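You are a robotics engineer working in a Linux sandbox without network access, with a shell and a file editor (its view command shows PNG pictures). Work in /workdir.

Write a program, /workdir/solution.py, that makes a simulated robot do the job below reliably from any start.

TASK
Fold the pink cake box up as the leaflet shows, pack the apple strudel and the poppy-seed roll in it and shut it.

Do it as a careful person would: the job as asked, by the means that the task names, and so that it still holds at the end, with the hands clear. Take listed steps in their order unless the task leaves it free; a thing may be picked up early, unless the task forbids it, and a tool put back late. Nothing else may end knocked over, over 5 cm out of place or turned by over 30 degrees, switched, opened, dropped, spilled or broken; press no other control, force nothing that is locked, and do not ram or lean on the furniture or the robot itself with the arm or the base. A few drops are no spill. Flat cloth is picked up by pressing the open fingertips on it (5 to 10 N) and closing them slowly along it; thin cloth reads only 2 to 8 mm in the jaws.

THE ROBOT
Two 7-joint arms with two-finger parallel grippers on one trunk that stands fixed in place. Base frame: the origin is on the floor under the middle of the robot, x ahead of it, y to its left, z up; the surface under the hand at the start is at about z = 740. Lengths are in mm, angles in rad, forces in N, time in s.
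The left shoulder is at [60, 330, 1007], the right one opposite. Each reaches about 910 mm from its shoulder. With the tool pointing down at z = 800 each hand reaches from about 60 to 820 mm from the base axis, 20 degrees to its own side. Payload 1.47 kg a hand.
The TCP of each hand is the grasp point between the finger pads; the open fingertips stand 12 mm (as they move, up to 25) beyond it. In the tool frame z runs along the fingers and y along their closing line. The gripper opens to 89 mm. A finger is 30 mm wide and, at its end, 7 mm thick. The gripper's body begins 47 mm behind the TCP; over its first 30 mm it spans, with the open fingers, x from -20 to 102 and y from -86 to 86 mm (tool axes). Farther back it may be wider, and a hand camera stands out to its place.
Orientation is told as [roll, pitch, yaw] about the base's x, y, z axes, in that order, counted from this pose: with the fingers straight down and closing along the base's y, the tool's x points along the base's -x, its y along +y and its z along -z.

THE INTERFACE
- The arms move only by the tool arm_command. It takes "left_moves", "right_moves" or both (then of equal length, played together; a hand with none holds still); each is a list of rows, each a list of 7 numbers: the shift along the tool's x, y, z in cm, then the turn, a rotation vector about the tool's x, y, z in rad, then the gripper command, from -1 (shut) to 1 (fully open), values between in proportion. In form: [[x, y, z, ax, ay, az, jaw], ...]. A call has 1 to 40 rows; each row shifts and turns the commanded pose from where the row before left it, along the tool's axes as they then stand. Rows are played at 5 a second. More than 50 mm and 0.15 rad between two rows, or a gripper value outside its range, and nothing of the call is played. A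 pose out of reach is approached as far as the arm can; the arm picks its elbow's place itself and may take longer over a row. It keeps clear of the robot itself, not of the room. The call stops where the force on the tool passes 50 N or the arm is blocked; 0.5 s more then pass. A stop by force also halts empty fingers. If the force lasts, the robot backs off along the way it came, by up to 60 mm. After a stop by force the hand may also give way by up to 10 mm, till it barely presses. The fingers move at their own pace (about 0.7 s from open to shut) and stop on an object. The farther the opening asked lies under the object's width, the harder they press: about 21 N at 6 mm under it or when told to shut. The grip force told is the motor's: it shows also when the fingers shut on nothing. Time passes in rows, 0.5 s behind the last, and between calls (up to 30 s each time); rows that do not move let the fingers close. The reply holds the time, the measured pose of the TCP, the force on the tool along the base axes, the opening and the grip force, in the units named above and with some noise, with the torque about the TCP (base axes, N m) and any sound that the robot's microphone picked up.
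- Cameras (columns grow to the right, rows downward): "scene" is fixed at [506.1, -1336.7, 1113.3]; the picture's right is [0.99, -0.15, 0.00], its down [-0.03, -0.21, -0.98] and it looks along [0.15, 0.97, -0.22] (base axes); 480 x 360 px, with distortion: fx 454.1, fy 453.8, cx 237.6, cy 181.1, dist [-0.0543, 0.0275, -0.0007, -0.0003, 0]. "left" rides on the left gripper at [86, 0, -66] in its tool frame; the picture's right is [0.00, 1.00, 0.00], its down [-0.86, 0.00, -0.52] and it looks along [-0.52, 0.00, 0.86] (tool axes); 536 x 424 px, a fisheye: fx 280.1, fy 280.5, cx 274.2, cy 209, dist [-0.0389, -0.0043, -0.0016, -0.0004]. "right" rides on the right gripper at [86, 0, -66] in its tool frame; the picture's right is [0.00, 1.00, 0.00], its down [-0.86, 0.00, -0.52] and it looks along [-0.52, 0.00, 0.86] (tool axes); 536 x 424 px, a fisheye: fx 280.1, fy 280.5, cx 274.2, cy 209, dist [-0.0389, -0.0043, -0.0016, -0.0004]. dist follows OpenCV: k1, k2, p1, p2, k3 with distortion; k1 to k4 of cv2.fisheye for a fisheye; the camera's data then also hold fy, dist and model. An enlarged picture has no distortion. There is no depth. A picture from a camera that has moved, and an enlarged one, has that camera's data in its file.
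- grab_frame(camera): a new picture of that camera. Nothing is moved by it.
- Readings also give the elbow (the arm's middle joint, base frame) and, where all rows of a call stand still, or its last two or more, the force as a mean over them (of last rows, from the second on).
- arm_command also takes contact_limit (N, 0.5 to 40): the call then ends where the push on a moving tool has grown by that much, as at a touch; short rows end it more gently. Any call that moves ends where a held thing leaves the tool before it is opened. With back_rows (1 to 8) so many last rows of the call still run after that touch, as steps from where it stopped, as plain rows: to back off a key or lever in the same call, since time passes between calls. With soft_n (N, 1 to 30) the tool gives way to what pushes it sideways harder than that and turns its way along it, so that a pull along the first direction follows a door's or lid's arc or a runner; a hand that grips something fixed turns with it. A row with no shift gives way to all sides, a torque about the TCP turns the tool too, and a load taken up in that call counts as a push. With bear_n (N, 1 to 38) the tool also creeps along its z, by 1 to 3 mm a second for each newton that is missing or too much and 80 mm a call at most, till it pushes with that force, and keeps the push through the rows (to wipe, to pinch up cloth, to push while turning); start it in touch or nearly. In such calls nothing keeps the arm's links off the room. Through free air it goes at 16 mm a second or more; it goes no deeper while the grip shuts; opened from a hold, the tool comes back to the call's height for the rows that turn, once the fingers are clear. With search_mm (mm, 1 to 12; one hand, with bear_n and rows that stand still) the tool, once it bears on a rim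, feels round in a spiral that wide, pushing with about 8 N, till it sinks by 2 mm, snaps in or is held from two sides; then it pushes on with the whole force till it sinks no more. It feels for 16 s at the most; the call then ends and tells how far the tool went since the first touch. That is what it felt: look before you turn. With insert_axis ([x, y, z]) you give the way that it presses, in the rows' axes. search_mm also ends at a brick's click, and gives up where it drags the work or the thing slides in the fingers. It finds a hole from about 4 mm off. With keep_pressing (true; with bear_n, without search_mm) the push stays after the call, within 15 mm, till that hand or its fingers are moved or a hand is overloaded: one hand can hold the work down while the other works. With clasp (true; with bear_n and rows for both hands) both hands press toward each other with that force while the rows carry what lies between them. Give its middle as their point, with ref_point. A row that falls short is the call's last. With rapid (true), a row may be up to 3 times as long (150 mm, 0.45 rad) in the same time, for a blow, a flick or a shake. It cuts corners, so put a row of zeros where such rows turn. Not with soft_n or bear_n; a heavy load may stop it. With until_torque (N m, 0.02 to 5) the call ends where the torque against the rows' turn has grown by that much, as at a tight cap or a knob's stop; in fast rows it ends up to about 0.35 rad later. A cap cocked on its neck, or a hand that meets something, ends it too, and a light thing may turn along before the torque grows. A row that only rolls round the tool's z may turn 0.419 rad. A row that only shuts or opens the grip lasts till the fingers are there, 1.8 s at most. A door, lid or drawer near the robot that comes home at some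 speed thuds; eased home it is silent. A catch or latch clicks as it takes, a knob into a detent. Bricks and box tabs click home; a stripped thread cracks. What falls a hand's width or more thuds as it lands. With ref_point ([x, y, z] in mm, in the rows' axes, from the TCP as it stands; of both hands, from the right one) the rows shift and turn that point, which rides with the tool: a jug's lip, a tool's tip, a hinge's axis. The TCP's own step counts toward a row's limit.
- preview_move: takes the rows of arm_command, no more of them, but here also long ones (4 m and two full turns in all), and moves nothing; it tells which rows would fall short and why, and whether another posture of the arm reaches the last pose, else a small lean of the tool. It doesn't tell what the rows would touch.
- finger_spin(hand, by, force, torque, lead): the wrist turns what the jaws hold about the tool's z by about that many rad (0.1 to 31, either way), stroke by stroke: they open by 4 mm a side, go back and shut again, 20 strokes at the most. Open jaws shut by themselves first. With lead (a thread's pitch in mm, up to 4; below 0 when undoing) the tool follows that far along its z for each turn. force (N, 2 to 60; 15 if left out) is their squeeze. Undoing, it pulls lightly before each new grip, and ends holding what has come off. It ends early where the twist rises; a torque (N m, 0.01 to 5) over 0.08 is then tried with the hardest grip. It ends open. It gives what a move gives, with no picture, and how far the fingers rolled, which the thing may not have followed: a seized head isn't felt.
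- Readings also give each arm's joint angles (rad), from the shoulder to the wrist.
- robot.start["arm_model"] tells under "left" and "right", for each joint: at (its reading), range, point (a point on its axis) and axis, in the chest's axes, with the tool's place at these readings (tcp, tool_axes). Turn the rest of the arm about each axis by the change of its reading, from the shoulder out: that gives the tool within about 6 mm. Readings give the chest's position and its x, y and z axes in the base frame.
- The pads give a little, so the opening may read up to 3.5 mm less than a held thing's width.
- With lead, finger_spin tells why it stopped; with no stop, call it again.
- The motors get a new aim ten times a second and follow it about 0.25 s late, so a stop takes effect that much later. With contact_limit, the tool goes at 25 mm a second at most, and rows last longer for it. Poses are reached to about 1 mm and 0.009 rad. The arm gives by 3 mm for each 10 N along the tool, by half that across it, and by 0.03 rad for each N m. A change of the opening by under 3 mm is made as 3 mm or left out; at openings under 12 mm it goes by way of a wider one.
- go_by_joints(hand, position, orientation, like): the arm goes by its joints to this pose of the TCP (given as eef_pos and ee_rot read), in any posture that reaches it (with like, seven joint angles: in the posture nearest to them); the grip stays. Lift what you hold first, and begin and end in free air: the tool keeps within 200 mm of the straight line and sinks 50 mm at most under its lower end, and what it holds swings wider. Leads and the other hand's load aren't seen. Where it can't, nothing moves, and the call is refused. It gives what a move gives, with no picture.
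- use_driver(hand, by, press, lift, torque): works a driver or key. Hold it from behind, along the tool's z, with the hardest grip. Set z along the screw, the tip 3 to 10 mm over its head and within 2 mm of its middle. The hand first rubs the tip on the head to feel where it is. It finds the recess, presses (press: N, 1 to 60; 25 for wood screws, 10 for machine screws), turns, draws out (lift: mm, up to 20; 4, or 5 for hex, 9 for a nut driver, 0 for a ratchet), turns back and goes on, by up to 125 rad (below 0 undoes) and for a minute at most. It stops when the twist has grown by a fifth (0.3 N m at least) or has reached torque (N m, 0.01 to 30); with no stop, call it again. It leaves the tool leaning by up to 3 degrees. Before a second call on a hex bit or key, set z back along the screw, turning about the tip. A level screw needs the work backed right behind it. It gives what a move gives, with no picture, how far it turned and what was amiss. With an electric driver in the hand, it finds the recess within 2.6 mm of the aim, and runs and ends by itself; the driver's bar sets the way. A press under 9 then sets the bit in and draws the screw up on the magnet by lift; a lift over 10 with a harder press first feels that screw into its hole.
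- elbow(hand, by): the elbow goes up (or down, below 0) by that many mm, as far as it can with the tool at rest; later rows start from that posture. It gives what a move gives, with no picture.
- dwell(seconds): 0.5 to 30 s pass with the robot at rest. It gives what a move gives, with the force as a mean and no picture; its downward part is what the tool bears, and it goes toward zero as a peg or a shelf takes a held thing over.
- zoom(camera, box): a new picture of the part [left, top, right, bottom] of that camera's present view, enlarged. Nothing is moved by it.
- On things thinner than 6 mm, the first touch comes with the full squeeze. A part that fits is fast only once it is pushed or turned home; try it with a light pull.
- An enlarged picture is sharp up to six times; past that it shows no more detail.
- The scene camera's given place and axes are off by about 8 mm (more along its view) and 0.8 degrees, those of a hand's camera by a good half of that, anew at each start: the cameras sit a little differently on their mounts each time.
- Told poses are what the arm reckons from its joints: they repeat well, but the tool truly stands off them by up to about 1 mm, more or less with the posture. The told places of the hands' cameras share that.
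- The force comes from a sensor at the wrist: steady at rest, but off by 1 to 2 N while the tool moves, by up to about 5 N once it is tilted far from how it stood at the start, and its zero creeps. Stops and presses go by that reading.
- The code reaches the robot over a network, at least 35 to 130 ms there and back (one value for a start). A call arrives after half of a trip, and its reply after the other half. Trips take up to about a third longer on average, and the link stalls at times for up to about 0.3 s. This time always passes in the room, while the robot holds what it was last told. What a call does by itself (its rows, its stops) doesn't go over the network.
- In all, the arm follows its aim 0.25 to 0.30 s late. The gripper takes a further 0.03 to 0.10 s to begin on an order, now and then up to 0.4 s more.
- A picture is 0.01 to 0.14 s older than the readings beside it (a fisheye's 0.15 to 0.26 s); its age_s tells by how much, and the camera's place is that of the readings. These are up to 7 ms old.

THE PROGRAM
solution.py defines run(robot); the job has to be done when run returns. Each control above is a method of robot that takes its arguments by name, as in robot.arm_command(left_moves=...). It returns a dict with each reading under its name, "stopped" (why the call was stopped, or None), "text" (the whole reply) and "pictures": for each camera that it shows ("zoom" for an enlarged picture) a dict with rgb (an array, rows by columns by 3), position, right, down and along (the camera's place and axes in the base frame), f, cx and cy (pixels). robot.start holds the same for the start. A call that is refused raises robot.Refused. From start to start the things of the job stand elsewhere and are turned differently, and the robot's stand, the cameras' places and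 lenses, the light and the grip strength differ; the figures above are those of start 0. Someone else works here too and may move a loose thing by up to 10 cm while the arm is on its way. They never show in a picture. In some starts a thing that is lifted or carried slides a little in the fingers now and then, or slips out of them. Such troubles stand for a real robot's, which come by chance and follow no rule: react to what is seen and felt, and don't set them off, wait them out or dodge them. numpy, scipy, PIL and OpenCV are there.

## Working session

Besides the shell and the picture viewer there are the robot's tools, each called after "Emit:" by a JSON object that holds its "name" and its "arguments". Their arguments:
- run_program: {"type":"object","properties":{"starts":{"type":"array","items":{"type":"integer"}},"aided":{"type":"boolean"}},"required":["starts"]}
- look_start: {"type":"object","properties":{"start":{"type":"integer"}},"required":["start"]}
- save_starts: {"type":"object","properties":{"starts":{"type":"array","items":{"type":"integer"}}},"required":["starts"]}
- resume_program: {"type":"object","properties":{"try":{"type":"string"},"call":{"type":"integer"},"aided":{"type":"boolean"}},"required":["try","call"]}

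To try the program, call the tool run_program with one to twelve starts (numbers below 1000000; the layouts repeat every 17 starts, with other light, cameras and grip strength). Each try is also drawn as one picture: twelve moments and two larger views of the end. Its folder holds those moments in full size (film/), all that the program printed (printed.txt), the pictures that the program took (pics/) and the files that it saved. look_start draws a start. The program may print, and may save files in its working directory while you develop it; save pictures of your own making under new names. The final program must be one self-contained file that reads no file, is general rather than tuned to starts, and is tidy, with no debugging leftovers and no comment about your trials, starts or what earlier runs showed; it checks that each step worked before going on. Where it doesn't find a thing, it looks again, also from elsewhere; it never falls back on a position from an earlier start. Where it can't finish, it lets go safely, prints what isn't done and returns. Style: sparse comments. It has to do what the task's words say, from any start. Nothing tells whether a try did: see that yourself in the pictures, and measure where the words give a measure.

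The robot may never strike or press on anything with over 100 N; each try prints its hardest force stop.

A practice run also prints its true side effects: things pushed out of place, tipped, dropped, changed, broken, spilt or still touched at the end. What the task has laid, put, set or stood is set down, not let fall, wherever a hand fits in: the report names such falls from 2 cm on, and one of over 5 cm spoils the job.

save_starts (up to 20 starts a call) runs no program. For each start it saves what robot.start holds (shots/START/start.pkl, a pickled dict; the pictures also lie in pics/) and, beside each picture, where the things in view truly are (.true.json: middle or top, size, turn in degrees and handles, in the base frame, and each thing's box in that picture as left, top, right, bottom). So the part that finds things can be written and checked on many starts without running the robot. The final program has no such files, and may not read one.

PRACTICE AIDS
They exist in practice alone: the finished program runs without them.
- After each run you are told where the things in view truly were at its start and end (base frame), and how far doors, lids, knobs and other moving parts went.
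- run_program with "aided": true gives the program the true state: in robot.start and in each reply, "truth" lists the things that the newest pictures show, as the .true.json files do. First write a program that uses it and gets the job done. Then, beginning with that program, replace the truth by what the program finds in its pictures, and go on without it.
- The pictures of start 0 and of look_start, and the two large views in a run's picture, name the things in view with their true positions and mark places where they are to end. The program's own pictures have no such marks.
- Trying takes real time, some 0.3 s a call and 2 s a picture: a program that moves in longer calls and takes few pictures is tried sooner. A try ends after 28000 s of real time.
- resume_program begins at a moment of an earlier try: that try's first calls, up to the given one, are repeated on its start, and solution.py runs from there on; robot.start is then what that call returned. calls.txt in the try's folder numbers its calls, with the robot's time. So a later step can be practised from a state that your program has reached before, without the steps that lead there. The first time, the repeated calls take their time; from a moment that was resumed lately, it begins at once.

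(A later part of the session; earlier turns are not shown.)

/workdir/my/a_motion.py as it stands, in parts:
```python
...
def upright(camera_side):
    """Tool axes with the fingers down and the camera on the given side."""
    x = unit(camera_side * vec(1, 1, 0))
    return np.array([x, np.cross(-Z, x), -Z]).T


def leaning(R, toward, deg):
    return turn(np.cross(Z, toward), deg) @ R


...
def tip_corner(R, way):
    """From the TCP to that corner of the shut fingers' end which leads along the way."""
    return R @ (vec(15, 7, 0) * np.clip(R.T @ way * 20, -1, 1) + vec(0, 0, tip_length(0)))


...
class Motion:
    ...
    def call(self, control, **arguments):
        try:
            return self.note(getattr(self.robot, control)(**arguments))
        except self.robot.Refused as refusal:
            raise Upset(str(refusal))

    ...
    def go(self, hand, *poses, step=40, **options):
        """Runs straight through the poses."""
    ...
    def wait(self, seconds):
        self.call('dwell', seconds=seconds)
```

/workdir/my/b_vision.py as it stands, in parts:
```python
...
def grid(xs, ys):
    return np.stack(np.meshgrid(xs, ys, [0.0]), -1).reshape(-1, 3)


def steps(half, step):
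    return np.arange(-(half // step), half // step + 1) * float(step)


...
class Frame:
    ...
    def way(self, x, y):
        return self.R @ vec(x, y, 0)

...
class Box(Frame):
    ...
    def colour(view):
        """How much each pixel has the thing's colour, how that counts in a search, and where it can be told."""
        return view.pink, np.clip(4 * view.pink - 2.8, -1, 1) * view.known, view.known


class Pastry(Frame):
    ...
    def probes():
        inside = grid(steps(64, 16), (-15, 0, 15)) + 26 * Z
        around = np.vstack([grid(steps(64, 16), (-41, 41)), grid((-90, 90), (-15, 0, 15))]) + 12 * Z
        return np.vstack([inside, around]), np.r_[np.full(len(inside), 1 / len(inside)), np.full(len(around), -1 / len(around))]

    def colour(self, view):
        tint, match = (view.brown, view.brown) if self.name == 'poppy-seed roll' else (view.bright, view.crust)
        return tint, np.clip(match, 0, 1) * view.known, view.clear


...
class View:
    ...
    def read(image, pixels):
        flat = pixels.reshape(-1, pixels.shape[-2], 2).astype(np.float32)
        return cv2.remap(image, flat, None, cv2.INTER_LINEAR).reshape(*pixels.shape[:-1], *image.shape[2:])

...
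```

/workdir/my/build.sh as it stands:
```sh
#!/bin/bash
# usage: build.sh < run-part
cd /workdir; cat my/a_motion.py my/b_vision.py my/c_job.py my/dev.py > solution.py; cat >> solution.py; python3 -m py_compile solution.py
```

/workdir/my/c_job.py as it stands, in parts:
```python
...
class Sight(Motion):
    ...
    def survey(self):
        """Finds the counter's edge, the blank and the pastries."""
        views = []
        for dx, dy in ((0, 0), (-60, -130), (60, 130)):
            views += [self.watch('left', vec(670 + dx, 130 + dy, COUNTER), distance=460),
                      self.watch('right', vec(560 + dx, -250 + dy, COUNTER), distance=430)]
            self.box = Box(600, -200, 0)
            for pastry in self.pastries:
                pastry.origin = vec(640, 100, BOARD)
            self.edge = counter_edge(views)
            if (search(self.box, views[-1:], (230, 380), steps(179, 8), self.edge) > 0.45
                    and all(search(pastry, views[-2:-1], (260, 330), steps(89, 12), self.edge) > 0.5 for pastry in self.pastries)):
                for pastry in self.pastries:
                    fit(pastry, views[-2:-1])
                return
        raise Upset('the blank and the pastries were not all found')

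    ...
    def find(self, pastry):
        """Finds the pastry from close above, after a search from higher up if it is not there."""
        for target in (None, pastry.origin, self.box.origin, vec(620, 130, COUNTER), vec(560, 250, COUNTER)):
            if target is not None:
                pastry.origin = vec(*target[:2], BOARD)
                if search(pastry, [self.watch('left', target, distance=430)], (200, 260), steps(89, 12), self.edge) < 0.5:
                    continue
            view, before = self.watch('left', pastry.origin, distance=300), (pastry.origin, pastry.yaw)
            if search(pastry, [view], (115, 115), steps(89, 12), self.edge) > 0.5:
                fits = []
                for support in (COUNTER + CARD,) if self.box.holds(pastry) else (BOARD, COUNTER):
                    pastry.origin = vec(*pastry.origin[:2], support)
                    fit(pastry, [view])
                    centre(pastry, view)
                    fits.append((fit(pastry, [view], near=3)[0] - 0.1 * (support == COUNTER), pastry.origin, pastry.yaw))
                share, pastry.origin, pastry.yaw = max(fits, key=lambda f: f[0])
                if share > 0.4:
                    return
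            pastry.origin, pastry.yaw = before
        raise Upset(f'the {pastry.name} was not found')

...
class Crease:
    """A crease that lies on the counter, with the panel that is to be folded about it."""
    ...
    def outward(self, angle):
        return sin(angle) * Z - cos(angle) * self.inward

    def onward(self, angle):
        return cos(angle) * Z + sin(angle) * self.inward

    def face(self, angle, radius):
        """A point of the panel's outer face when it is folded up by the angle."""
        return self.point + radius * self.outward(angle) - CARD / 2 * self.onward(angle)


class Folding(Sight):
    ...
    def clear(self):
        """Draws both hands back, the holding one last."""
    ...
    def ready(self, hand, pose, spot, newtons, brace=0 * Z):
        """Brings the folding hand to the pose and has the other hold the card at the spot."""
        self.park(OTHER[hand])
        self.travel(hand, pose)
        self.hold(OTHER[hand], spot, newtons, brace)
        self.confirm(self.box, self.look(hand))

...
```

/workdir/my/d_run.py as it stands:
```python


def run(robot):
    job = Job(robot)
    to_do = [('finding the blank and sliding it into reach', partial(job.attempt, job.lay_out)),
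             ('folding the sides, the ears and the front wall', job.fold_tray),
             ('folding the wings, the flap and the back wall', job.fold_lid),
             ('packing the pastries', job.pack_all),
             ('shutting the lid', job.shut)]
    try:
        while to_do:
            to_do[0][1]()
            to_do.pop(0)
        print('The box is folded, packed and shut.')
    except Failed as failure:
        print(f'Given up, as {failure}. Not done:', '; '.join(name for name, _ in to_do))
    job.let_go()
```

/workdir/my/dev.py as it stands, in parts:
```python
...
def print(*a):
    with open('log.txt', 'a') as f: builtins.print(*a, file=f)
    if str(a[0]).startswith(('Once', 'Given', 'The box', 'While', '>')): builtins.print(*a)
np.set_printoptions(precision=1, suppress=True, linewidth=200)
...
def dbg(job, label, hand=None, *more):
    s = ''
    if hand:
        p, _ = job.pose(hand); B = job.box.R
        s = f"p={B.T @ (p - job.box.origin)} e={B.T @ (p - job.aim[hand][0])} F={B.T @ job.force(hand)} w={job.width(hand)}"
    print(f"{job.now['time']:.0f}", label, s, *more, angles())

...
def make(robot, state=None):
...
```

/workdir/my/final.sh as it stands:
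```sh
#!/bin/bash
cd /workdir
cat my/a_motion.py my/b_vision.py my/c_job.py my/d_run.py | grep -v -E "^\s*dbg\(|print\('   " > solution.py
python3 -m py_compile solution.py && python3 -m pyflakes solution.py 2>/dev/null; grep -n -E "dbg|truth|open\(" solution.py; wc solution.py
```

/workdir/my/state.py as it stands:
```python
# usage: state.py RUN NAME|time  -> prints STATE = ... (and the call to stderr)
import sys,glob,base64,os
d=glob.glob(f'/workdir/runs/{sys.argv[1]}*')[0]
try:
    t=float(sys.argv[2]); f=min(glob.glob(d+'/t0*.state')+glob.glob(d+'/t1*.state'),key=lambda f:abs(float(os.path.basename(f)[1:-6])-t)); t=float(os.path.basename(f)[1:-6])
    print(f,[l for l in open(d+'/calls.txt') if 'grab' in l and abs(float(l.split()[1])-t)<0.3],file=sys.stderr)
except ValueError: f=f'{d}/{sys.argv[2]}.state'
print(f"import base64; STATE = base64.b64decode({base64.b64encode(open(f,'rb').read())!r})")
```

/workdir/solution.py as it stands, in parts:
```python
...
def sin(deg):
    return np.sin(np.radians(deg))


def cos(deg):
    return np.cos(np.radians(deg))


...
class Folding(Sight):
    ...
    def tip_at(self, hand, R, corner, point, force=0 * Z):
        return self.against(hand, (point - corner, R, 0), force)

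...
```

```bash
cd /workdir/my; python3 - <<'EOF'
s=open('b_vision.py').read()
old=s[s.index("        inside = grid(steps(64, 16), (-15, 0, 15)) + 26 * Z"):s.index("    def colour(self, view):\n        tint, match")]
new='''        groups = ((grid(steps(64, 16), (-15, 0, 15)) + 26 * Z, 1), (grid(steps(64, 16), (-41, 41)) + 12 * Z, -0.6),
                  (grid((-92, 92), (-15, 0, 15)) + 12 * Z, -0.6))
        return np.vstack([points for points, _ in groups]), np.hstack([[weight / len(points)] * len(points) for points, weight in groups])

'''
s=s.replace(old,new)
open('b_vision.py','w').write(s)
s=open('c_job.py').read()
s=s.replace("self.edge) > 0.5 for","self.edge) > 0.45 for").replace("self.edge) < 0.5:","self.edge) < 0.45:").replace("self.edge) > 0.5:","self.edge) > 0.45:")
open('c_job.py','w').write(s)
EOF
python3 t14.py 'apple strudel' 'poppy-seed roll'; ./final.sh; cp ../solution.py solution_v5.py; mkdir -p v5; cp a_motion.py b_vision.py c_job.py d_run.py v5/; cd ..; grep -v "^  " runs/077_start9/log.txt | sed -n '/seated/,/wall up/p' | cut -c1-170; ls runs/077_start9/*.state | tr '\n' ' '
```

```text
apple strudel start 44 min [0.7  1.   0.49 0.29 0.09 0.01] med [0.96 8.3  0.78 2.59 3.88 0.4 ] max [ 1.   25.32  0.99 10.31  9.95  4.29]
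    s151 [ 0.85 25.32  0.9   9.19  1.67  0.14]
apple strudel survey 21 min [0.79 3.16 0.79 0.07 0.14 0.01] med [0.99 6.08 0.97 1.92 3.91 0.37] max [ 1.   13.15  1.    6.81  9.55  1.01]
apple strudel find 85 min [0.89 2.83 0.57 0.01 0.   0.01] med [0.99 6.32 0.89 0.62 0.95 0.31] max [ 1.   17.09  1.    4.39  5.53  1.49]
    072_start5/044 [ 0.95 17.09  0.58  2.48  5.53  0.13]
    077_start2/040 [0.98 7.21 0.88 0.68 5.24 0.51]
poppy-seed roll start 40 min [0.67 1.   0.57 0.04 0.01 0.01] med [0.9  8.06 0.81 2.34 2.49 0.5 ] max [ 0.98 15.26  0.99 12.05 12.66  1.23]
poppy-seed roll survey 26 min [0.55 1.   0.45 0.4  0.07 0.  ] med [0.9  5.   0.86 1.96 2.54 0.35] max [ 0.95 15.03  1.    9.29  8.    0.86]
    077_start16/001 [0.59 7.81 0.71 1.5  1.26 0.24]
    077_start2/001 [0.55 2.24 0.45 1.51 4.7  0.39]
poppy-seed roll find 80 min [0.57 2.83 0.43 0.04 0.02 0.02] med [0.91 6.32 0.89 0.72 0.96 0.41] max [ 0.97 48.66  0.99 13.97 11.17  2.49]
    060_start0/008 [ 0.57 48.66  0.78  5.29 11.17  2.49]
    060_start0/012 [ 0.93 10.    0.47  9.13  0.35  0.3 ]
    062_start0/014 [0.9  4.47 0.45 0.76 0.06 0.41]
    062_start0/018 [0.92 7.21 0.44 0.79 0.02 0.49]
    062_start0/030 [0.91 4.47 0.45 0.84 0.17 0.41]
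    062_start0/042 [0.93 7.21 0.45 0.68 0.11 0.43]
    062_start0/054 [0.91 4.47 0.43 0.99 0.03 0.4 ]
    070_start4/052 [ 0.82 10.    0.63  5.3   1.79  1.39]
    071_start6/007 [ 0.69 14.14  0.52  1.55  5.    1.01]
    072_start1/045 [ 0.71 12.17  0.78 13.97  1.02  0.1 ]
    072_start4/057 [ 0.8  10.    0.67  5.56  1.34  0.44]
    077_start10/034 [0.93 2.83 0.86 9.1  0.64 0.38]
 1251  7698 61583 solution.py
311 seated p=[ 6.  91.7 76.3] e=[ 3.7 -7.2 23.1] F=[-2.3  0.9 26.8] w=0.0 innerwall=85 walltop=94 |562 -193 5
334 dragged p=[ 15.7 122.2  27.4] e=[ 1. -0.  4.] F=[-1.6 -4.   8.1] w=0.0  |567 -138 4
351 dragged p=[ 4.9 68.9 27.4] e=[ 1.4 -1.4  4.1] F=[-0.4 -3.4  7.2] w=0.0  |567 -126 4
368 dragged p=[ -18.2 -266.1   27.1] e=[ 3.9 -1.2  5.3] F=[ 3.2 -1.1  6. ] w=0.0  |558 -122 3
390 hold p=[  39.8 -225.6   30.2] e=[10.4 -1.5 17.9] F=[ 5.1 -0.2 23.1] w=0.0  |558 -122 3
394 catch p=[-128.5 -199.8   26.9] e=[-15.9  -3.8  -0. ] F=[-16.9   0.6   3.6] w=0.0 -1.9  |558 -122 3
396 pried p=[-107.4 -198.7   60.9] e=[-9.  -3.2  7.2] F=[-12.5   2.2   9.5] w=0.0 5.1 Rlidwing=59 |561 -121 2
408 over p=[ -56.8 -201.2   43.8] e=[-0.8 -1.8  4.3] F=[-2.9 -2.1  3.3] w=0.0 Rlidwing=155 |561 -121 2
432 hold p=[ -30.  -184.5   29.2] e=[-0.8 -7.4 24.8] F=[-6.7  1.6 22.6] w=0.0 Rlidwing=90 |560 -121 2
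436 catch p=[ 125.5 -201.2   27.6] e=[8.4 1.  6.8] F=[14.5  1.6  0.7] w=0.0 0.5  |560 -121 2
439 pried p=[ 105.8 -201.5   59.7] e=[ 8.7 -1.1 11.3] F=[12.2 -1.4  7.4] w=0.0 4.1 Llidwing=57 |560 -122 2
450 over p=[  54.5 -250.3   42.6] e=[1.9 1.  3.9] F=[3.4 0.9 1.9] w=0.0 Llidwing=157 |560 -122 2
474 hold p=[ -30.  -185.3   29.2] e=[ 8.  -3.1 26.7] F=[-0.2  5.6 24.4] w=0.0 Llidwing=91 |561 -122 2
478 catch p=[ -17.8 -368.6   27.7] e=[ -0.1 -10.6   4.5] F=[ -1.  -13.1   4.7] w=0.0 1.9  |561 -122 2
481 pried p=[ -17.6 -347.7   60.5] e=[ 2.2 -8.4  8.5] F=[  0.7 -11.   10. ] w=0.0 5.6 lidflap=59 |561 -122 2
492 over p=[ -17.5 -304.1   54.5] e=[ 0.9 -0.7  1.9] F=[ 1.1 -2.5  0. ] w=0.0 lidflap=136 |560 -122 2
518 hold p=[-17.8  37.6  29.4] e=[ 5.7 -1.7 16.7] F=[-0.8  4.3 20.7] w=0.0 lidflap=78 |560 -122 2
522 catch p=[  -0.6 -342.5   25.3] e=[ -0.5 -10.3   3.9] F=[ -1.5 -13.4   4.9] w=0.0 -3.4 lidflap=95 |560 -122 2
523 catch p=[  -0.6 -342.5   25.3] e=[ 0.  -7.9  3.8] F=[  0.6 -11.5   3.9] w=0.0 -1.5  |560 -122 2
524 catch p=[  -0.6 -342.5   25.2] e=[ 0.  -6.9  3.7] F=[  0.5 -10.4   4.2] w=0.0 -0.4  |560 -122 2
526 pried p=[  -1.4 -246.8  186.1] e=[ 0.9 -3.3  5.4] F=[ 1.3 -5.1  6.8] w=0.0 1.6 lid=61 lidflap=79 |560 -121 2
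536 lid up p=[  -0.1 -185.    50.1] e=[-0.1 -1.4 -0.2] F=[-0.5 -3.6  0. ] w=0.0 bwall=9 |560 -122 2
540 wall up p=[   0.9 -112.5   96.4] e=[ 0.9 -0.4  0.6] F=[-0.1 -2.1  0.7] w=0.0 Rbear=90 bwall=70 lid=58 |560 -122 2
runs/077_start9/t00046.9.state runs/077_start9/t00063.5.state runs/077_start9/t00086.7.state runs/077_start9/t00136.4.state runs/077_start9/t00179.6.state runs/077_start9/t00219.8.state runs/077_start9/t00264.0.state runs/077_start9/t00321.5.state runs/077_start9/t00340.7.state runs/077_start9/t00358.1.state runs/077_start9/t00374.2.state runs/077_start9/t00418.2.state runs/077_start9/t00461.2.state runs/077_start9/t00504.5.state runs/077_start9/t00557.9.state runs/077_start9/t00560.8.state runs/077_start9/t00607.3.state runs/077_start9/t00622.0.state runs/077_start9/t00670.9.state runs/077_start9/t00684.6.state runs/077_start9/t00766.9.state 
```

```bash
cd /workdir; (python3 my/state.py 077_start9 374.2; cat <<'EOF'
def run(robot):
    job = make(robot, STATE); self = job
    job.locked = True
    box = self.box
    inward = box.way(0, 1)
    R = leaning(upright(-inward), inward, 3)
    self.ready('right', (box.at(0, -380, 140), R, 0), (-20, 40), 22, 4 * inward)
    crease = Crease(box.at(0, -96.5, 0), inward, 270.5)
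    hand, push, moment = 'right', 6, 150
    corner, length = tip_corner(R, crease.inward - 2 * Z), crease.length
    at = partial(self.tip_at, hand, R, corner)
    def pry(a, share=1.0, bearing=0.0):
        force = share * (push * crease.outward(a) - min(a / 12, 1) * moment / length * crease.onward(a))
        return at(crease.face(a, length - share * push / 5 - 12 * (a / 62) ** 1.5) + moved, force + bearing * Z)
    start, moved = crease.face(0, length + 7), 0 * Z
    self.go(hand, at(start + 110 * Z), at(start + 20 * Z), at(start + 5 * Z), at(crease.face(0, length + 7), 1.5 * Z),
            pry(0, 0.1, 3), pry(0, 0.5, 4), *[pry(0, 1, 4)] * 2)
    for _ in range(4):
        missing = push + self.force(hand) @ crease.inward
        dbg(self, '>catch', hand, round(missing, 1))
        if abs(missing) < 1.3: break
        moved = moved + 0.7 * missing * crease.inward
        self.go(hand, *[pry(0, 1, 4)] * 2)
    for seg in ((0, 1, 2), (4, 6, 8), (12, 17), (23, 30), (38, 46), (54, 62)):
        self.go(hand, *[pry(a) for a in seg]); self.call('grab_frame', camera='scene'); dbg(self, f'>pry {seg[-1]}', hand)
    wall = partial(self.behind_lid, (-96.5, 1.5))
    for p in ((60, 250, 10), (60, 215, 30), (60, 150, 42), (58, 100, 44), (55, 60, 44), (52, 41, 44), (70, 41, 35), (90, 41, 25)):
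        self.go(hand, wall(*p), step=15); self.call('grab_frame', camera='scene'); dbg(self, f'>wall {p}', hand)
    for p in ((70, 41, 35), (52, 41, 44), (35, 70, 44), (22, 160, 40), (25, 300, 30)):
        self.go(hand, wall(*p), step=15); self.call('grab_frame', camera='scene'); dbg(self, f'>back {p}', hand)
    self.clear(); self.wait(20); self.call('grab_frame', camera='scene'); dbg(self, '>rest')
EOF
) | my/build.sh
```

```text
/workdir/runs/077_start9/t00374.2.state ['201 374.3 s grab_frame\n']
```

Emit:
{"name": "resume_program", "arguments": {"try": "077_start9", "call": 201, "aided": true}}

```text
start 9: the program ran to its end; ended at 440 s after 51 calls; force stops 0; side effects: none; picture: runs/082_start9/film.png
truly, at the start (base frame, mm): pink cake box middle [621.0, -102.0, 741.0], turned -160.0 degrees; apple strudel middle [715.0, 288.0, 769.0], turned -125.0 degrees; pink cake box inside top [621.0, -104.0, 743.0], turned -160.0 degrees; poppy-seed roll middle [667.0, 219.0, 769.0], turned -125.0 degrees; pink cake box right back ear middle [554.0, -255.0, 741.0], turned to 0.0 degrees (shut 90.0, open 0.0); pink cake box back wall middle [663.0, -215.0, 741.0], turned to -0.0 degrees (shut 90.0, open 0.0); pink cake box right side middle [512.0, -142.0, 741.0], turned to 0.0 degrees (shut 90.0, open 0.0); pink cake box right lid wing middle [605.0, -363.0, 741.0], turned to 0.0 degrees (shut 90.0, open 0.0); pink cake box lid middle [703.0, -324.0, 741.0], turned to 0.0 degrees (shut 90.0, open 0.0); pink cake box left back ear middle [771.0, -175.0, 741.0], turned to 0.0 degrees (shut 90.0, open 0.0); pink cake box left side middle [729.0, -62.0, 741.0], turned to 0.0 degrees (shut 90.0, open 0.0); pink cake box left lid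 wing middle [803.0, -290.0, 741.0], turned to 0.0 degrees (shut 90.0, open 0.0); pink cake box right front ear middle [470.0, -27.0, 741.0], turned to -0.0 degrees (shut 90.0, open 0.0); pink cake box front wall middle [579.0, 11.0, 741.0], turned to -0.0 degrees (shut 90.0, open 0.0); pink cake box lid flap middle [741.0, -428.0, 741.0], turned to 0.0 degrees (shut 90.0, open 0.0); pink cake box wall top middle [570.0, 37.0, 741.0], turned to -0.0 degrees (shut 90.0, open 0.0)
truly, at the end (base frame, mm): pink cake box middle [558.0, -122.0, 742.0], turned -177.0 degrees; apple strudel middle [715.0, 288.0, 769.0], turned -125.0 degrees; pink cake box inside top [558.0, -124.0, 743.0], turned -177.0 degrees; poppy-seed roll middle [667.0, 219.0, 769.0], turned -125.0 degrees; pink cake box lid flap middle [575.0, -465.0, 780.0], turned to 1.1 degrees (shut 90.0, open 0.0); pink cake box wall top middle [554.0, -29.0, 789.0], turned to 93.8 degrees (shut 90.0, open 0.0); pink cake box inner wall middle [554.0, -32.0, 765.0], turned to 85.3 degrees (shut 90.0, open 0.0); pink cake box front wall middle [553.0, -25.0, 766.0], turned to 89.4 degrees (shut 90.0, open 0.0); pink cake box right front ear middle [492.0, -32.0, 765.0], turned to 89.6 degrees (shut 90.0, open 0.0); pink cake box right side middle [467.0, -126.0, 766.0], turned to 90.4 degrees (shut 90.0, open 0.0); pink cake box left front ear middle [616.0, -26.0, 765.0], turned to 89.6 degrees (shut 90.0, open 0.0); pink cake box left side middle [649.0, -118.0, 766.0], turned to 90.5 degrees (shut 90.0, open 0.0); pink cake box right back ear middle [498.0, -221.0, 765.0], turned to 84.0 degrees (shut 90.0, open 0.0); pink cake box left back ear middle [627.0, -213.0, 765.0], turned to 87.4 degrees (shut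 90.0, open 0.0); pink cake box lid middle [569.0, -356.0, 759.0], turned to 10.9 degrees (shut 90.0, open 0.0); pink cake box back wall middle [564.0, -243.0, 742.0], turned to -0.0 degrees (shut 90.0, open 0.0)
truly, parts that move: pink cake box right back ear turns from 90 (shut) to 0 (open) degrees: 0 at the start, -68.1 to 164.5 on the way, 84 at the end; pink cake box back wall turns from 90 (shut) to 0 (open) degrees: -0 at the start, -0.2 to 10.5 on the way, -0 at the end; pink cake box right side turns from 90 (shut) to 0 (open) degrees: 0 at the start, -1.6 to 157.6 on the way, 90.4 at the end; pink cake box right lid wing turns from 90 (shut) to 0 (open) degrees: 0 at the start, 0 to 0.4 on the way, 0.4 at the end; pink cake box lid turns from 90 (shut) to 0 (open) degrees: 0 at the start, -0.4 to 42.6 on the way, 10.9 at the end; pink cake box left back ear turns from 90 (shut) to 0 (open) degrees: 0 at the start, -75.6 to 165.2 on the way, 87.4 at the end; pink cake box left side turns from 90 (shut) to 0 (open) degrees: 0 at the start, 0 to 160 on the way, 90.5 at the end; pink cake box left lid wing turns from 90 (shut) to 0 (open) degrees: 0 at the start, 0 to 0.4 on the way, 0.4 at the end
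```

```bash
cd /workdir; cat runs/082_start9/log.txt | cut -c1-170; ls runs | tail -12
```

```text
387 hold p=[-17.9  37.5  29.5] e=[ 5.6 -1.8 16.7] F=[-1.1  3.5 20.3] w=0.0 Rbear=84 Rside=90 Lbear=87 walltop=94 Rfear=90 Lside=90 innerwall=85 fwall=89 Lfear=90 |558 -12
    v1 pink  share=0.95 doubt=1.2 err=[ 0.6 -2.5 -0.3]
391 >catch p=[  -0.7 -378.8   25.1] e=[-0.3 -4.7  3.6] F=[-1.3 -5.6  5.3] w=0.0 0.4  |558 -122 3
392 >pry 2 p=[  -0.5 -378.3   33.5] e=[-0.8 -4.1 -0.2] F=[-0.1 -6.9 -0.8] w=0.0  |558 -122 3
393 >pry 8 p=[  -0.7 -375.9   62.1] e=[-1.  -4.4  0.6] F=[ 0.8 -7.4 -0.3] w=0.0 bwall=3 lid=6 |558 -122 3
394 >pry 17 p=[  -0.7 -366.   103.6] e=[-0.8 -4.5  1.7] F=[ 0.9 -7.7  0.9] w=0.0 bwall=7 lid=12 |558 -122 3
395 >pry 30 p=[  -0.8 -339.8  157.1] e=[-0.5 -3.8  1.5] F=[ 0.3 -5.8  1.7] w=0.0 lid=27 lidflap=2 |558 -122 3
396 >pry 46 p=[  -1.2 -289.   210.5] e=[-0.5 -0.  -0. ] F=[ 0.6 -2.1 -0.3] w=0.0 bwall=10 lid=43 |558 -122 3
397 >pry 62 p=[  -1.6 -228.8  250. ] e=[-0.6  0.5  0.8] F=[ 0.2 -0.6 -1.1] w=0.0 bwall=0 lid=11 |558 -122 3
399 >wall (60, 250, 10) p=[  -0.2 -240.6  240.3] e=[-0.2 -0.1  0.9] F=[ 0.2 -0.4 -0.9] w=0.0  |558 -122 3
401 >wall (60, 215, 30) p=[  -0.5 -228.8  201.2] e=[-0.5  0.4 -0.1] F=[ 0.1 -0.2 -0.7] w=0.0  |558 -122 3
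402 >wall (60, 150, 42) p=[   0.1 -198.5  140. ] e=[0.1 0.5 0.5] F=[ 0.4 -0.  -0.5] w=0.0  |558 -122 3
404 >wall (58, 100, 44) p=[  -0.2 -176.4   93.2] e=[-0.2  0.8 -0.2] F=[ 0.2 -0.1 -0.6] w=0.0  |558 -122 3
405 >wall (55, 60, 44) p=[  -0.6 -158.3   57. ] e=[-0.6  0.3 -0.8] F=[ 0.1 -0.  -0.7] w=0.0  |558 -122 3
407 >wall (52, 41, 44) p=[  -0.1 -150.    40.6] e=[-0.1 -0.5 -0.3] F=[ 0.   0.2 -0.5] w=0.0 lid=8 |558 -122 3
408 >wall (70, 41, 35) p=[   0.1 -136.1   51.6] e=[0.1 0.7 0.2] F=[ 0.2  0.1 -0.7] w=0.0 lid=11 |558 -122 3
410 >wall (90, 41, 25) p=[   0.7 -121.2   58.4] e=[ 0.7 -0.8  0.2] F=[ 0.2 -0.  -0.8] w=0.0  |558 -122 3
411 >back (70, 41, 35) p=[   0.1 -136.5   52.1] e=[0.1 0.3 0.7] F=[ 0.2 -0.1 -0.8] w=0.0  |558 -122 3
412 >back (52, 41, 44) p=[   0.3 -149.8   41.2] e=[ 0.3 -0.4  0.3] F=[ 0.1  0.1 -0.6] w=0.0 lid=8 |558 -122 3
413 >back (35, 70, 44) p=[  -0.4 -181.7   48.3] e=[-0.4 -0.2 -0.5] F=[ 0.1  0.3 -0.5] w=0.0 lid=10 |558 -122 3
416 >back (22, 160, 40) p=[  -0.3 -272.4   70.6] e=[-0.3 -0.4  0.1] F=[ 0.2  0.2 -0.5] w=0.0  |558 -122 3
418 >back (25, 300, 30) p=[  -0.4 -393.8  141.2] e=[-0.4 -0.2 -0.7] F=[ 0.   0.2 -0.9] w=0.0  |558 -122 3
440 >rest   |558 -122 3
077_start13
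077_start16
077_start2
077_start7
077_start9
078_start17
078_start20
078_start23
078_start31
078_start42
078_start49
082_start9
```

```bash
cd /workdir; (python3 my/state.py 077_start9 374.2; cat <<'EOF'
def run(robot):
    job = make(robot, STATE); self = job
    job.locked = True
    box = self.box
    inward = box.way(0, 1)
    R = leaning(upright(-inward), inward, 3)
    self.ready('right', (box.at(0, -380, 140), R, 0), (-20, 40), 22, 4 * inward)
    crease = Crease(box.at(0, -144.5, 0), inward, 222.5)
    hand, push, moment = 'right', 7, 150
    corner, length = tip_corner(R, crease.inward - 2 * Z), crease.length
    at = partial(self.tip_at, hand, R, corner)
    def pry(a, share=1.0, bearing=0.0):
        force = share * (push * crease.outward(a) - min(a / 12, 1) * moment / length * crease.onward(a))
        return at(crease.face(a, length - share * push / 5) + moved, force + bearing * Z)
    start, moved = crease.face(0, length + 7), 0 * Z
    self.go(hand, at(start + 110 * Z), at(start + 20 * Z), at(start + 5 * Z), at(crease.face(0, length + 7), 1.5 * Z),
            pry(0, 0.1, 3), pry(0, 0.5, 4), *[pry(0, 1, 4)] * 2)
    for _ in range(4):
        missing = push + self.force(hand) @ crease.inward
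        dbg(self, '>catch', hand, round(missing, 1))
        if abs(missing) < 1.3: break
        moved = moved + 0.7 * missing * crease.inward
        self.go(hand, *[pry(0, 1, 4)] * 2)
    def log(s): self.call('grab_frame', camera='scene'); dbg(self, s, hand)
    for seg in ((0, 1, 2), (4, 6, 8), (12, 17), (23, 30), (38, 46)):
        self.go(hand, *[pry(a) for a in seg]); log(f'>pry {seg[-1]}')
    self.go(hand, pry(38, 0.8), pry(28, 0.6), pry(16, 0), at(crease.face(14, length + 15))); log('>free')
    lid, wall = partial(self.behind_lid, (-146, 1.5)), partial(self.behind_lid, (-96.5, 1.5))
    self.go(hand, lid(10, 245, 25), lid(6, 235, 35), lid(6.5, 200, 38)); log('>under')
    for p in ((12, 240, 40), (25, 220, 42), (40, 170, 44), (55, 130, 44), (55, 90, 44), (55, 60, 44), (52, 41, 44), (70, 41, 35), (90, 41, 25)):
        self.go(hand, wall(*p), step=15); log(f'>wall {p}')
    self.go(hand, wall(70, 41, 35), wall(50, 45, 44), wall(35, 70, 44), wall(22, 160, 40), wall(25, 300, 30), step=20); log('>back')
    self.go(hand, wall(45, 310, 15), wall(70, 300, 0), wall(100, 280, -10)); log('>over')
    def front(a, r, lean, f=0 * Z):
        T = leaning(upright(box.way(1, 0)), inward, lean)
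        return self.tip_at(hand, T, tip_corner(T, -Z - 0.5 * inward), box.at(0, -96.5 - r * cos(a), 3 + r * sin(a)), f)
    for seconds in (1, 5, 20):
        self.go(hand, front(80, 280, 0), front(70, 200, 10), *[front(a, 200, a / 4) for a in (60, 50, 40, 30)]); log('>30')
        self.go(hand, *[front(a, 200, a / 4) for a in (20, 10, 5, 0)], front(0, 200, 0, 4 * Z)); log('>flat')
        self.wait(seconds); log('>held')
        self.go(hand, *[front(a, 200, a / 4) for a in (10, 20, 30, 40, 50, 60, 70)]); log('>released')
        self.wait(10); log('>later')
    self.clear(); self.wait(20); self.call('grab_frame', camera='scene'); dbg(self, '>rest')
EOF
) | my/build.sh; sed -i "s/'While', '>'))/'While'))/" my/dev.py solution.py
```

```text
/workdir/runs/077_start9/t00374.2.state ['201 374.3 s grab_frame\n']
```

Emit:
{"name": "resume_program", "arguments": {"try": "077_start9", "call": 201, "aided": true}}

```text
start 9: the program ran to its end; ended at 526 s after 79 calls; force stops 0; side effects: none; picture: runs/083_start9/film.png
truly, at the start (base frame, mm): pink cake box middle [621.0, -102.0, 741.0], turned -160.0 degrees; apple strudel middle [715.0, 288.0, 769.0], turned -125.0 degrees; pink cake box inside top [621.0, -104.0, 743.0], turned -160.0 degrees; poppy-seed roll middle [667.0, 219.0, 769.0], turned -125.0 degrees; pink cake box right back ear middle [554.0, -255.0, 741.0], turned to 0.0 degrees (shut 90.0, open 0.0); pink cake box back wall middle [663.0, -215.0, 741.0], turned to -0.0 degrees (shut 90.0, open 0.0); pink cake box right side middle [512.0, -142.0, 741.0], turned to 0.0 degrees (shut 90.0, open 0.0); pink cake box right lid wing middle [605.0, -363.0, 741.0], turned to 0.0 degrees (shut 90.0, open 0.0); pink cake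 box lid middle [703.0, -324.0, 741.0], turned to 0.0 degrees (shut 90.0, open 0.0); pink cake box left back ear middle [771.0, -175.0, 741.0], turned to 0.0 degrees (shut 90.0, open 0.0); pink cake box left side middle [729.0, -62.0, 741.0], turned to 0.0 degrees (shut 90.0, open 0.0); pink cake box left lid wing middle [803.0, -290.0, 741.0], turned to 0.0 degrees (shut 90.0, open 0.0); pink cake box right front ear middle [470.0, -27.0, 741.0], turned to -0.0 degrees (shut 90.0, open 0.0); pink cake box front wall middle [579.0, 11.0, 741.0], turned to -0.0 degrees (shut 90.0, open 0.0); pink cake box lid flap middle [741.0, -428.0, 741.0], turned to 0.0 degrees (shut 90.0, open 0.0); pink cake box wall top middle [570.0, 37.0, 741.0], turned to -0.0 degrees (shut 90.0, open 0.0)
truly, at the end (base frame, mm): pink cake box middle [558.0, -122.0, 742.0], turned -177.0 degrees; apple strudel middle [715.0, 288.0, 769.0], turned -125.0 degrees; pink cake box inside top [558.0, -123.0, 743.0], turned -177.0 degrees; poppy-seed roll middle [667.0, 219.0, 769.0], turned -125.0 degrees; pink cake box wall top middle [553.0, -28.0, 789.0], turned to 93.7 degrees (shut 90.0, open 0.0); pink cake box inner wall middle [553.0, -32.0, 765.0], turned to 85.4 degrees (shut 90.0, open 0.0); pink cake box front wall middle [553.0, -25.0, 766.0], turned to 89.4 degrees (shut 90.0, open 0.0); pink cake box right side middle [467.0, -126.0, 766.0], turned to 90.4 degrees (shut 90.0, open 0.0); pink cake box left front ear middle [615.0, -25.0, 765.0], turned to 89.6 degrees (shut 90.0, open 0.0); pink cake box left side middle [649.0, -117.0, 766.0], turned to 90.4 degrees (shut 90.0, open 0.0); pink cake box right back ear middle [499.0, -221.0, 765.0], turned to 84.3 degrees (shut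 90.0, open 0.0); pink cake box left back ear middle [627.0, -213.0, 765.0], turned to 87.3 degrees (shut 90.0, open 0.0); pink cake box back wall middle [564.0, -242.0, 742.0], turned to -0.0 degrees (shut 90.0, open 0.0); pink cake box lid middle [570.0, -358.0, 746.0], turned to 3.1 degrees (shut 90.0, open 0.0); pink cake box right lid wing middle [465.0, -366.0, 747.0], turned to 0.3 degrees (shut 90.0, open 0.0); pink cake box left lid wing middle [676.0, -355.0, 747.0], turned to 0.3 degrees (shut 90.0, open 0.0)
truly, parts that move: pink cake box right back ear turns from 90 (shut) to 0 (open) degrees: 0 at the start, 0 to 84.4 on the way, 84.3 at the end; pink cake box back wall turns from 90 (shut) to 0 (open) degrees: -0 at the start, -0 to 6.2 on the way, -0 at the end; pink cake box right side turns from 90 (shut) to 0 (open) degrees: 0 at the start, 0 to 90.5 on the way, 90.4 at the end; pink cake box right lid wing turns from 90 (shut) to 0 (open) degrees: 0 at the start, 0 to 0.4 on the way, 0.3 at the end; pink cake box lid turns from 90 (shut) to 0 (open) degrees: 0 at the start, 0 to 131.5 on the way, 3.1 at the end; pink cake box left back ear turns from 90 (shut) to 0 (open) degrees: 0 at the start, 0 to 87.4 on the way, 87.3 at the end; pink cake box left side turns from 90 (shut) to 0 (open) degrees: 0 at the start, 0 to 90.5 on the way, 90.4 at the end; pink cake box left lid wing turns from 90 (shut) to 0 (open) degrees: 0 at the start, 0 to 0.4 on the way, 0.3 at the end
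```

```bash
cd /workdir; cat $(ls -d runs/* | tail -1)/log.txt | cut -c1-170
```

```text
388 hold p=[-18.6  37.1  29.6] e=[ 4.9 -2.2 16.8] F=[-1.1  3.7 20.9] w=0.0 Rbear=84 Rside=90 Lbear=87 walltop=94 Lside=90 innerwall=85 fwall=89 |558 -122 3
    v1 pink  share=0.99 doubt=1.2 err=[ 0.5 -2.6 -0.3]
392 >catch p=[  -0.1 -378.6   24.9] e=[ 0.1 -5.4  3.5] F=[-1.4 -6.2  5. ] w=0.0 0.8  |558 -122 3
393 >pry 2 p=[  -0.3 -378.3   32. ] e=[-0.8 -4.9  0.1] F=[-0.3 -6.9 -0.9] w=0.0  |558 -122 3
395 >pry 8 p=[  -0.3 -376.6   55.3] e=[-0.7 -5.1  0.6] F=[ 1.2 -7.8 -0.4] w=0.0 bwall=2 lid=5 |558 -122 3
396 >pry 17 p=[  -0.4 -369.7   89.5] e=[-0.6 -5.5  1.5] F=[ 1.1 -8.5  0.6] w=0.0 bwall=5 lid=10 |558 -122 3
397 >pry 30 p=[  -0.4 -350.3  135.2] e=[-0.1 -5.4  2.1] F=[ 0.7 -8.5  2.5] w=0.0 bwall=3 lid=26 lidflap=2 |558 -122 3
398 >pry 46 p=[  -0.8 -311.6  183.5] e=[-0.  -3.4  2.7] F=[ 0.4 -6.3  4. ] w=0.0 bwall=0 lid=46 |558 -122 3
400 >free p=[  -0.5 -388.7   82.7] e=[-0.2  0.4  0.1] F=[ 0.5 -0.3 -1. ] w=0.0 lid=14 |558 -122 3
402 >under p=[   0.2 -370.8   34.7] e=[0.2 0.8 0.6] F=[ 0.2  0.1 -0.7] w=0.0  |558 -122 3
403 >wall (12, 240, 40) p=[   0.5 -357.4   60.5] e=[0.5 1.  0.1] F=[ 0.1 -0.1 -0.8] w=0.0 lid=19 |558 -122 3
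405 >wall (25, 220, 42) p=[  -0.3 -322.8  102.7] e=[-0.3  0.5  0.2] F=[-0.1 -0.3 -1.1] w=0.0 bwall=5 lid=29 |558 -122 3
406 >wall (40, 170, 44) p=[   1.5 -265.4  126.2] e=[  1.5 -11.    8.3] F=[ 1.8 -8.8  6.9] w=0.0 bwall=-0 lid=57 lidflap=-39 |558 -121 3
408 >wall (55, 130, 44) p=[   0.  -198.8  115.6] e=[0.  0.  0.5] F=[ 0.8 -1.5 -0.1] w=0.0 bwall=6 lid=68 |558 -121 3
409 >wall (55, 90, 44) p=[   0.3 -176.4   83.8] e=[ 0.3 -0.5  1.5] F=[-0.6 -2.8  2.7] w=0.0 bwall=0 lid=86 lidflap=-94 |558 -121 3
410 >wall (55, 60, 44) p=[  -0.2 -159.1   57.9] e=[-0.2 -0.5  0.1] F=[ 1.2 -2.1  0.5] w=0.0 bwall=4 lid=100 lidflap=-46 |558 -121 3
412 >wall (52, 41, 44) p=[   0.6 -149.4   41.7] e=[0.6 0.  0.8] F=[ 0.4 -1.1  1.6] w=0.0 bwall=0 lid=123 |558 -121 3
413 >wall (70, 41, 35) p=[   0.1 -137.2   51.2] e=[ 0.1 -0.4 -0.2] F=[ 0.9 -1.9  0.3] w=0.0 bwall=6 lid=128 |558 -121 3
414 >wall (90, 41, 25) p=[   1.5 -126.7   60.5] e=[ 1.5 -6.3  2.3] F=[ 0.8 -9.7  2.1] w=0.0 bwall=4 lid=132 lidflap=-49 |558 -121 3
418 >back p=[   0.2 -393.5  142.2] e=[0.2 0.1 0.3] F=[ 0.1  0.2 -0.7] w=0.0 bwall=0 lid=61 lidflap=-45 |558 -121 3
421 >over p=[  0.4 -58.7 304.3] e=[ 0.4 -0.3  0.5] F=[ 0.7 -0.2 -0.8] w=0.0  |558 -121 3
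426 >30 p=[   0.2 -260.   126.4] e=[ 0.1 -0.4  0.2] F=[ 0.5 -0.1 -0.7] w=0.0 lid=38 |558 -122 3
428 >flat p=[   0.5 -290.1   27.2] e=[ 1.4 -0.7  2.7] F=[ 2.2 -0.4  3. ] w=0.0 lid=-0 lidflap=-0 |558 -122 3
429 >held p=[   0.5 -290.1   27.2] e=[ 1.4 -0.7  2.7] F=[ 2.3 -0.5  2.9] w=0.0  |558 -122 3
431 >released p=[   0.1 -150.8  212. ] e=[ 0.   0.1 -0.1] F=[ 0.6 -0.3 -1. ] w=0.0 lid=4 lidflap=-17 |558 -122 3
442 >later p=[  -0.4 -150.9  211.6] e=[-0.5  0.  -0.5] F=[ 0.6 -0.3 -0.9] w=0.0  |558 -122 3
445 >30 p=[   0.2 -259.6  126.7] e=[0.1 0.  0.5] F=[ 0.4 -0.1 -0.4] w=0.0  |558 -122 3
446 >flat p=[   0.6 -289.4   27.2] e=[1.5 0.  2.7] F=[0.4 0.9 4.5] w=0.0 lid=-0 lidflap=-0 |558 -122 3
452 >held p=[   0.6 -289.4   27.2] e=[1.5 0.  2.7] F=[0.4 0.8 4.6] w=0.0  |558 -122 3
454 >released p=[   0.3 -151.2  211.6] e=[ 0.2 -0.3 -0.5] F=[ 0.7 -0.6 -1. ] w=0.0 lid=3 lidflap=-15 |558 -122 3
465 >later p=[  -0.2 -150.8  211.7] e=[-0.3  0.1 -0.4] F=[ 0.5 -0.4 -0.8] w=0.0  |558 -122 3
468 >30 p=[  -0.2 -258.5  126.1] e=[-0.4  1.1 -0.1] F=[ 0.4 -0.5 -0.9] w=0.0  |558 -122 3
470 >flat p=[   0.6 -288.6   27.3] e=[1.6 0.8 2.8] F=[-0.1  0.8  4.6] w=0.0 lid=-0 lidflap=-0 |558 -122 3
490 >held p=[   0.6 -288.7   27.3] e=[1.5 0.7 2.8] F=[0.2 0.6 4.6] w=0.0  |558 -122 3
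493 >released p=[  -0.6 -151.1  211.5] e=[-0.7 -0.2 -0.6] F=[ 0.7 -0.8 -0.8] w=0.0 lid=3 lidflap=-15 |558 -122 3
503 >later p=[   0.1 -149.6  211.2] e=[-0.   1.3 -0.9] F=[ 0.7 -0.4 -0.7] w=0.0  |558 -122 3
526 >rest   |558 -122 3
```

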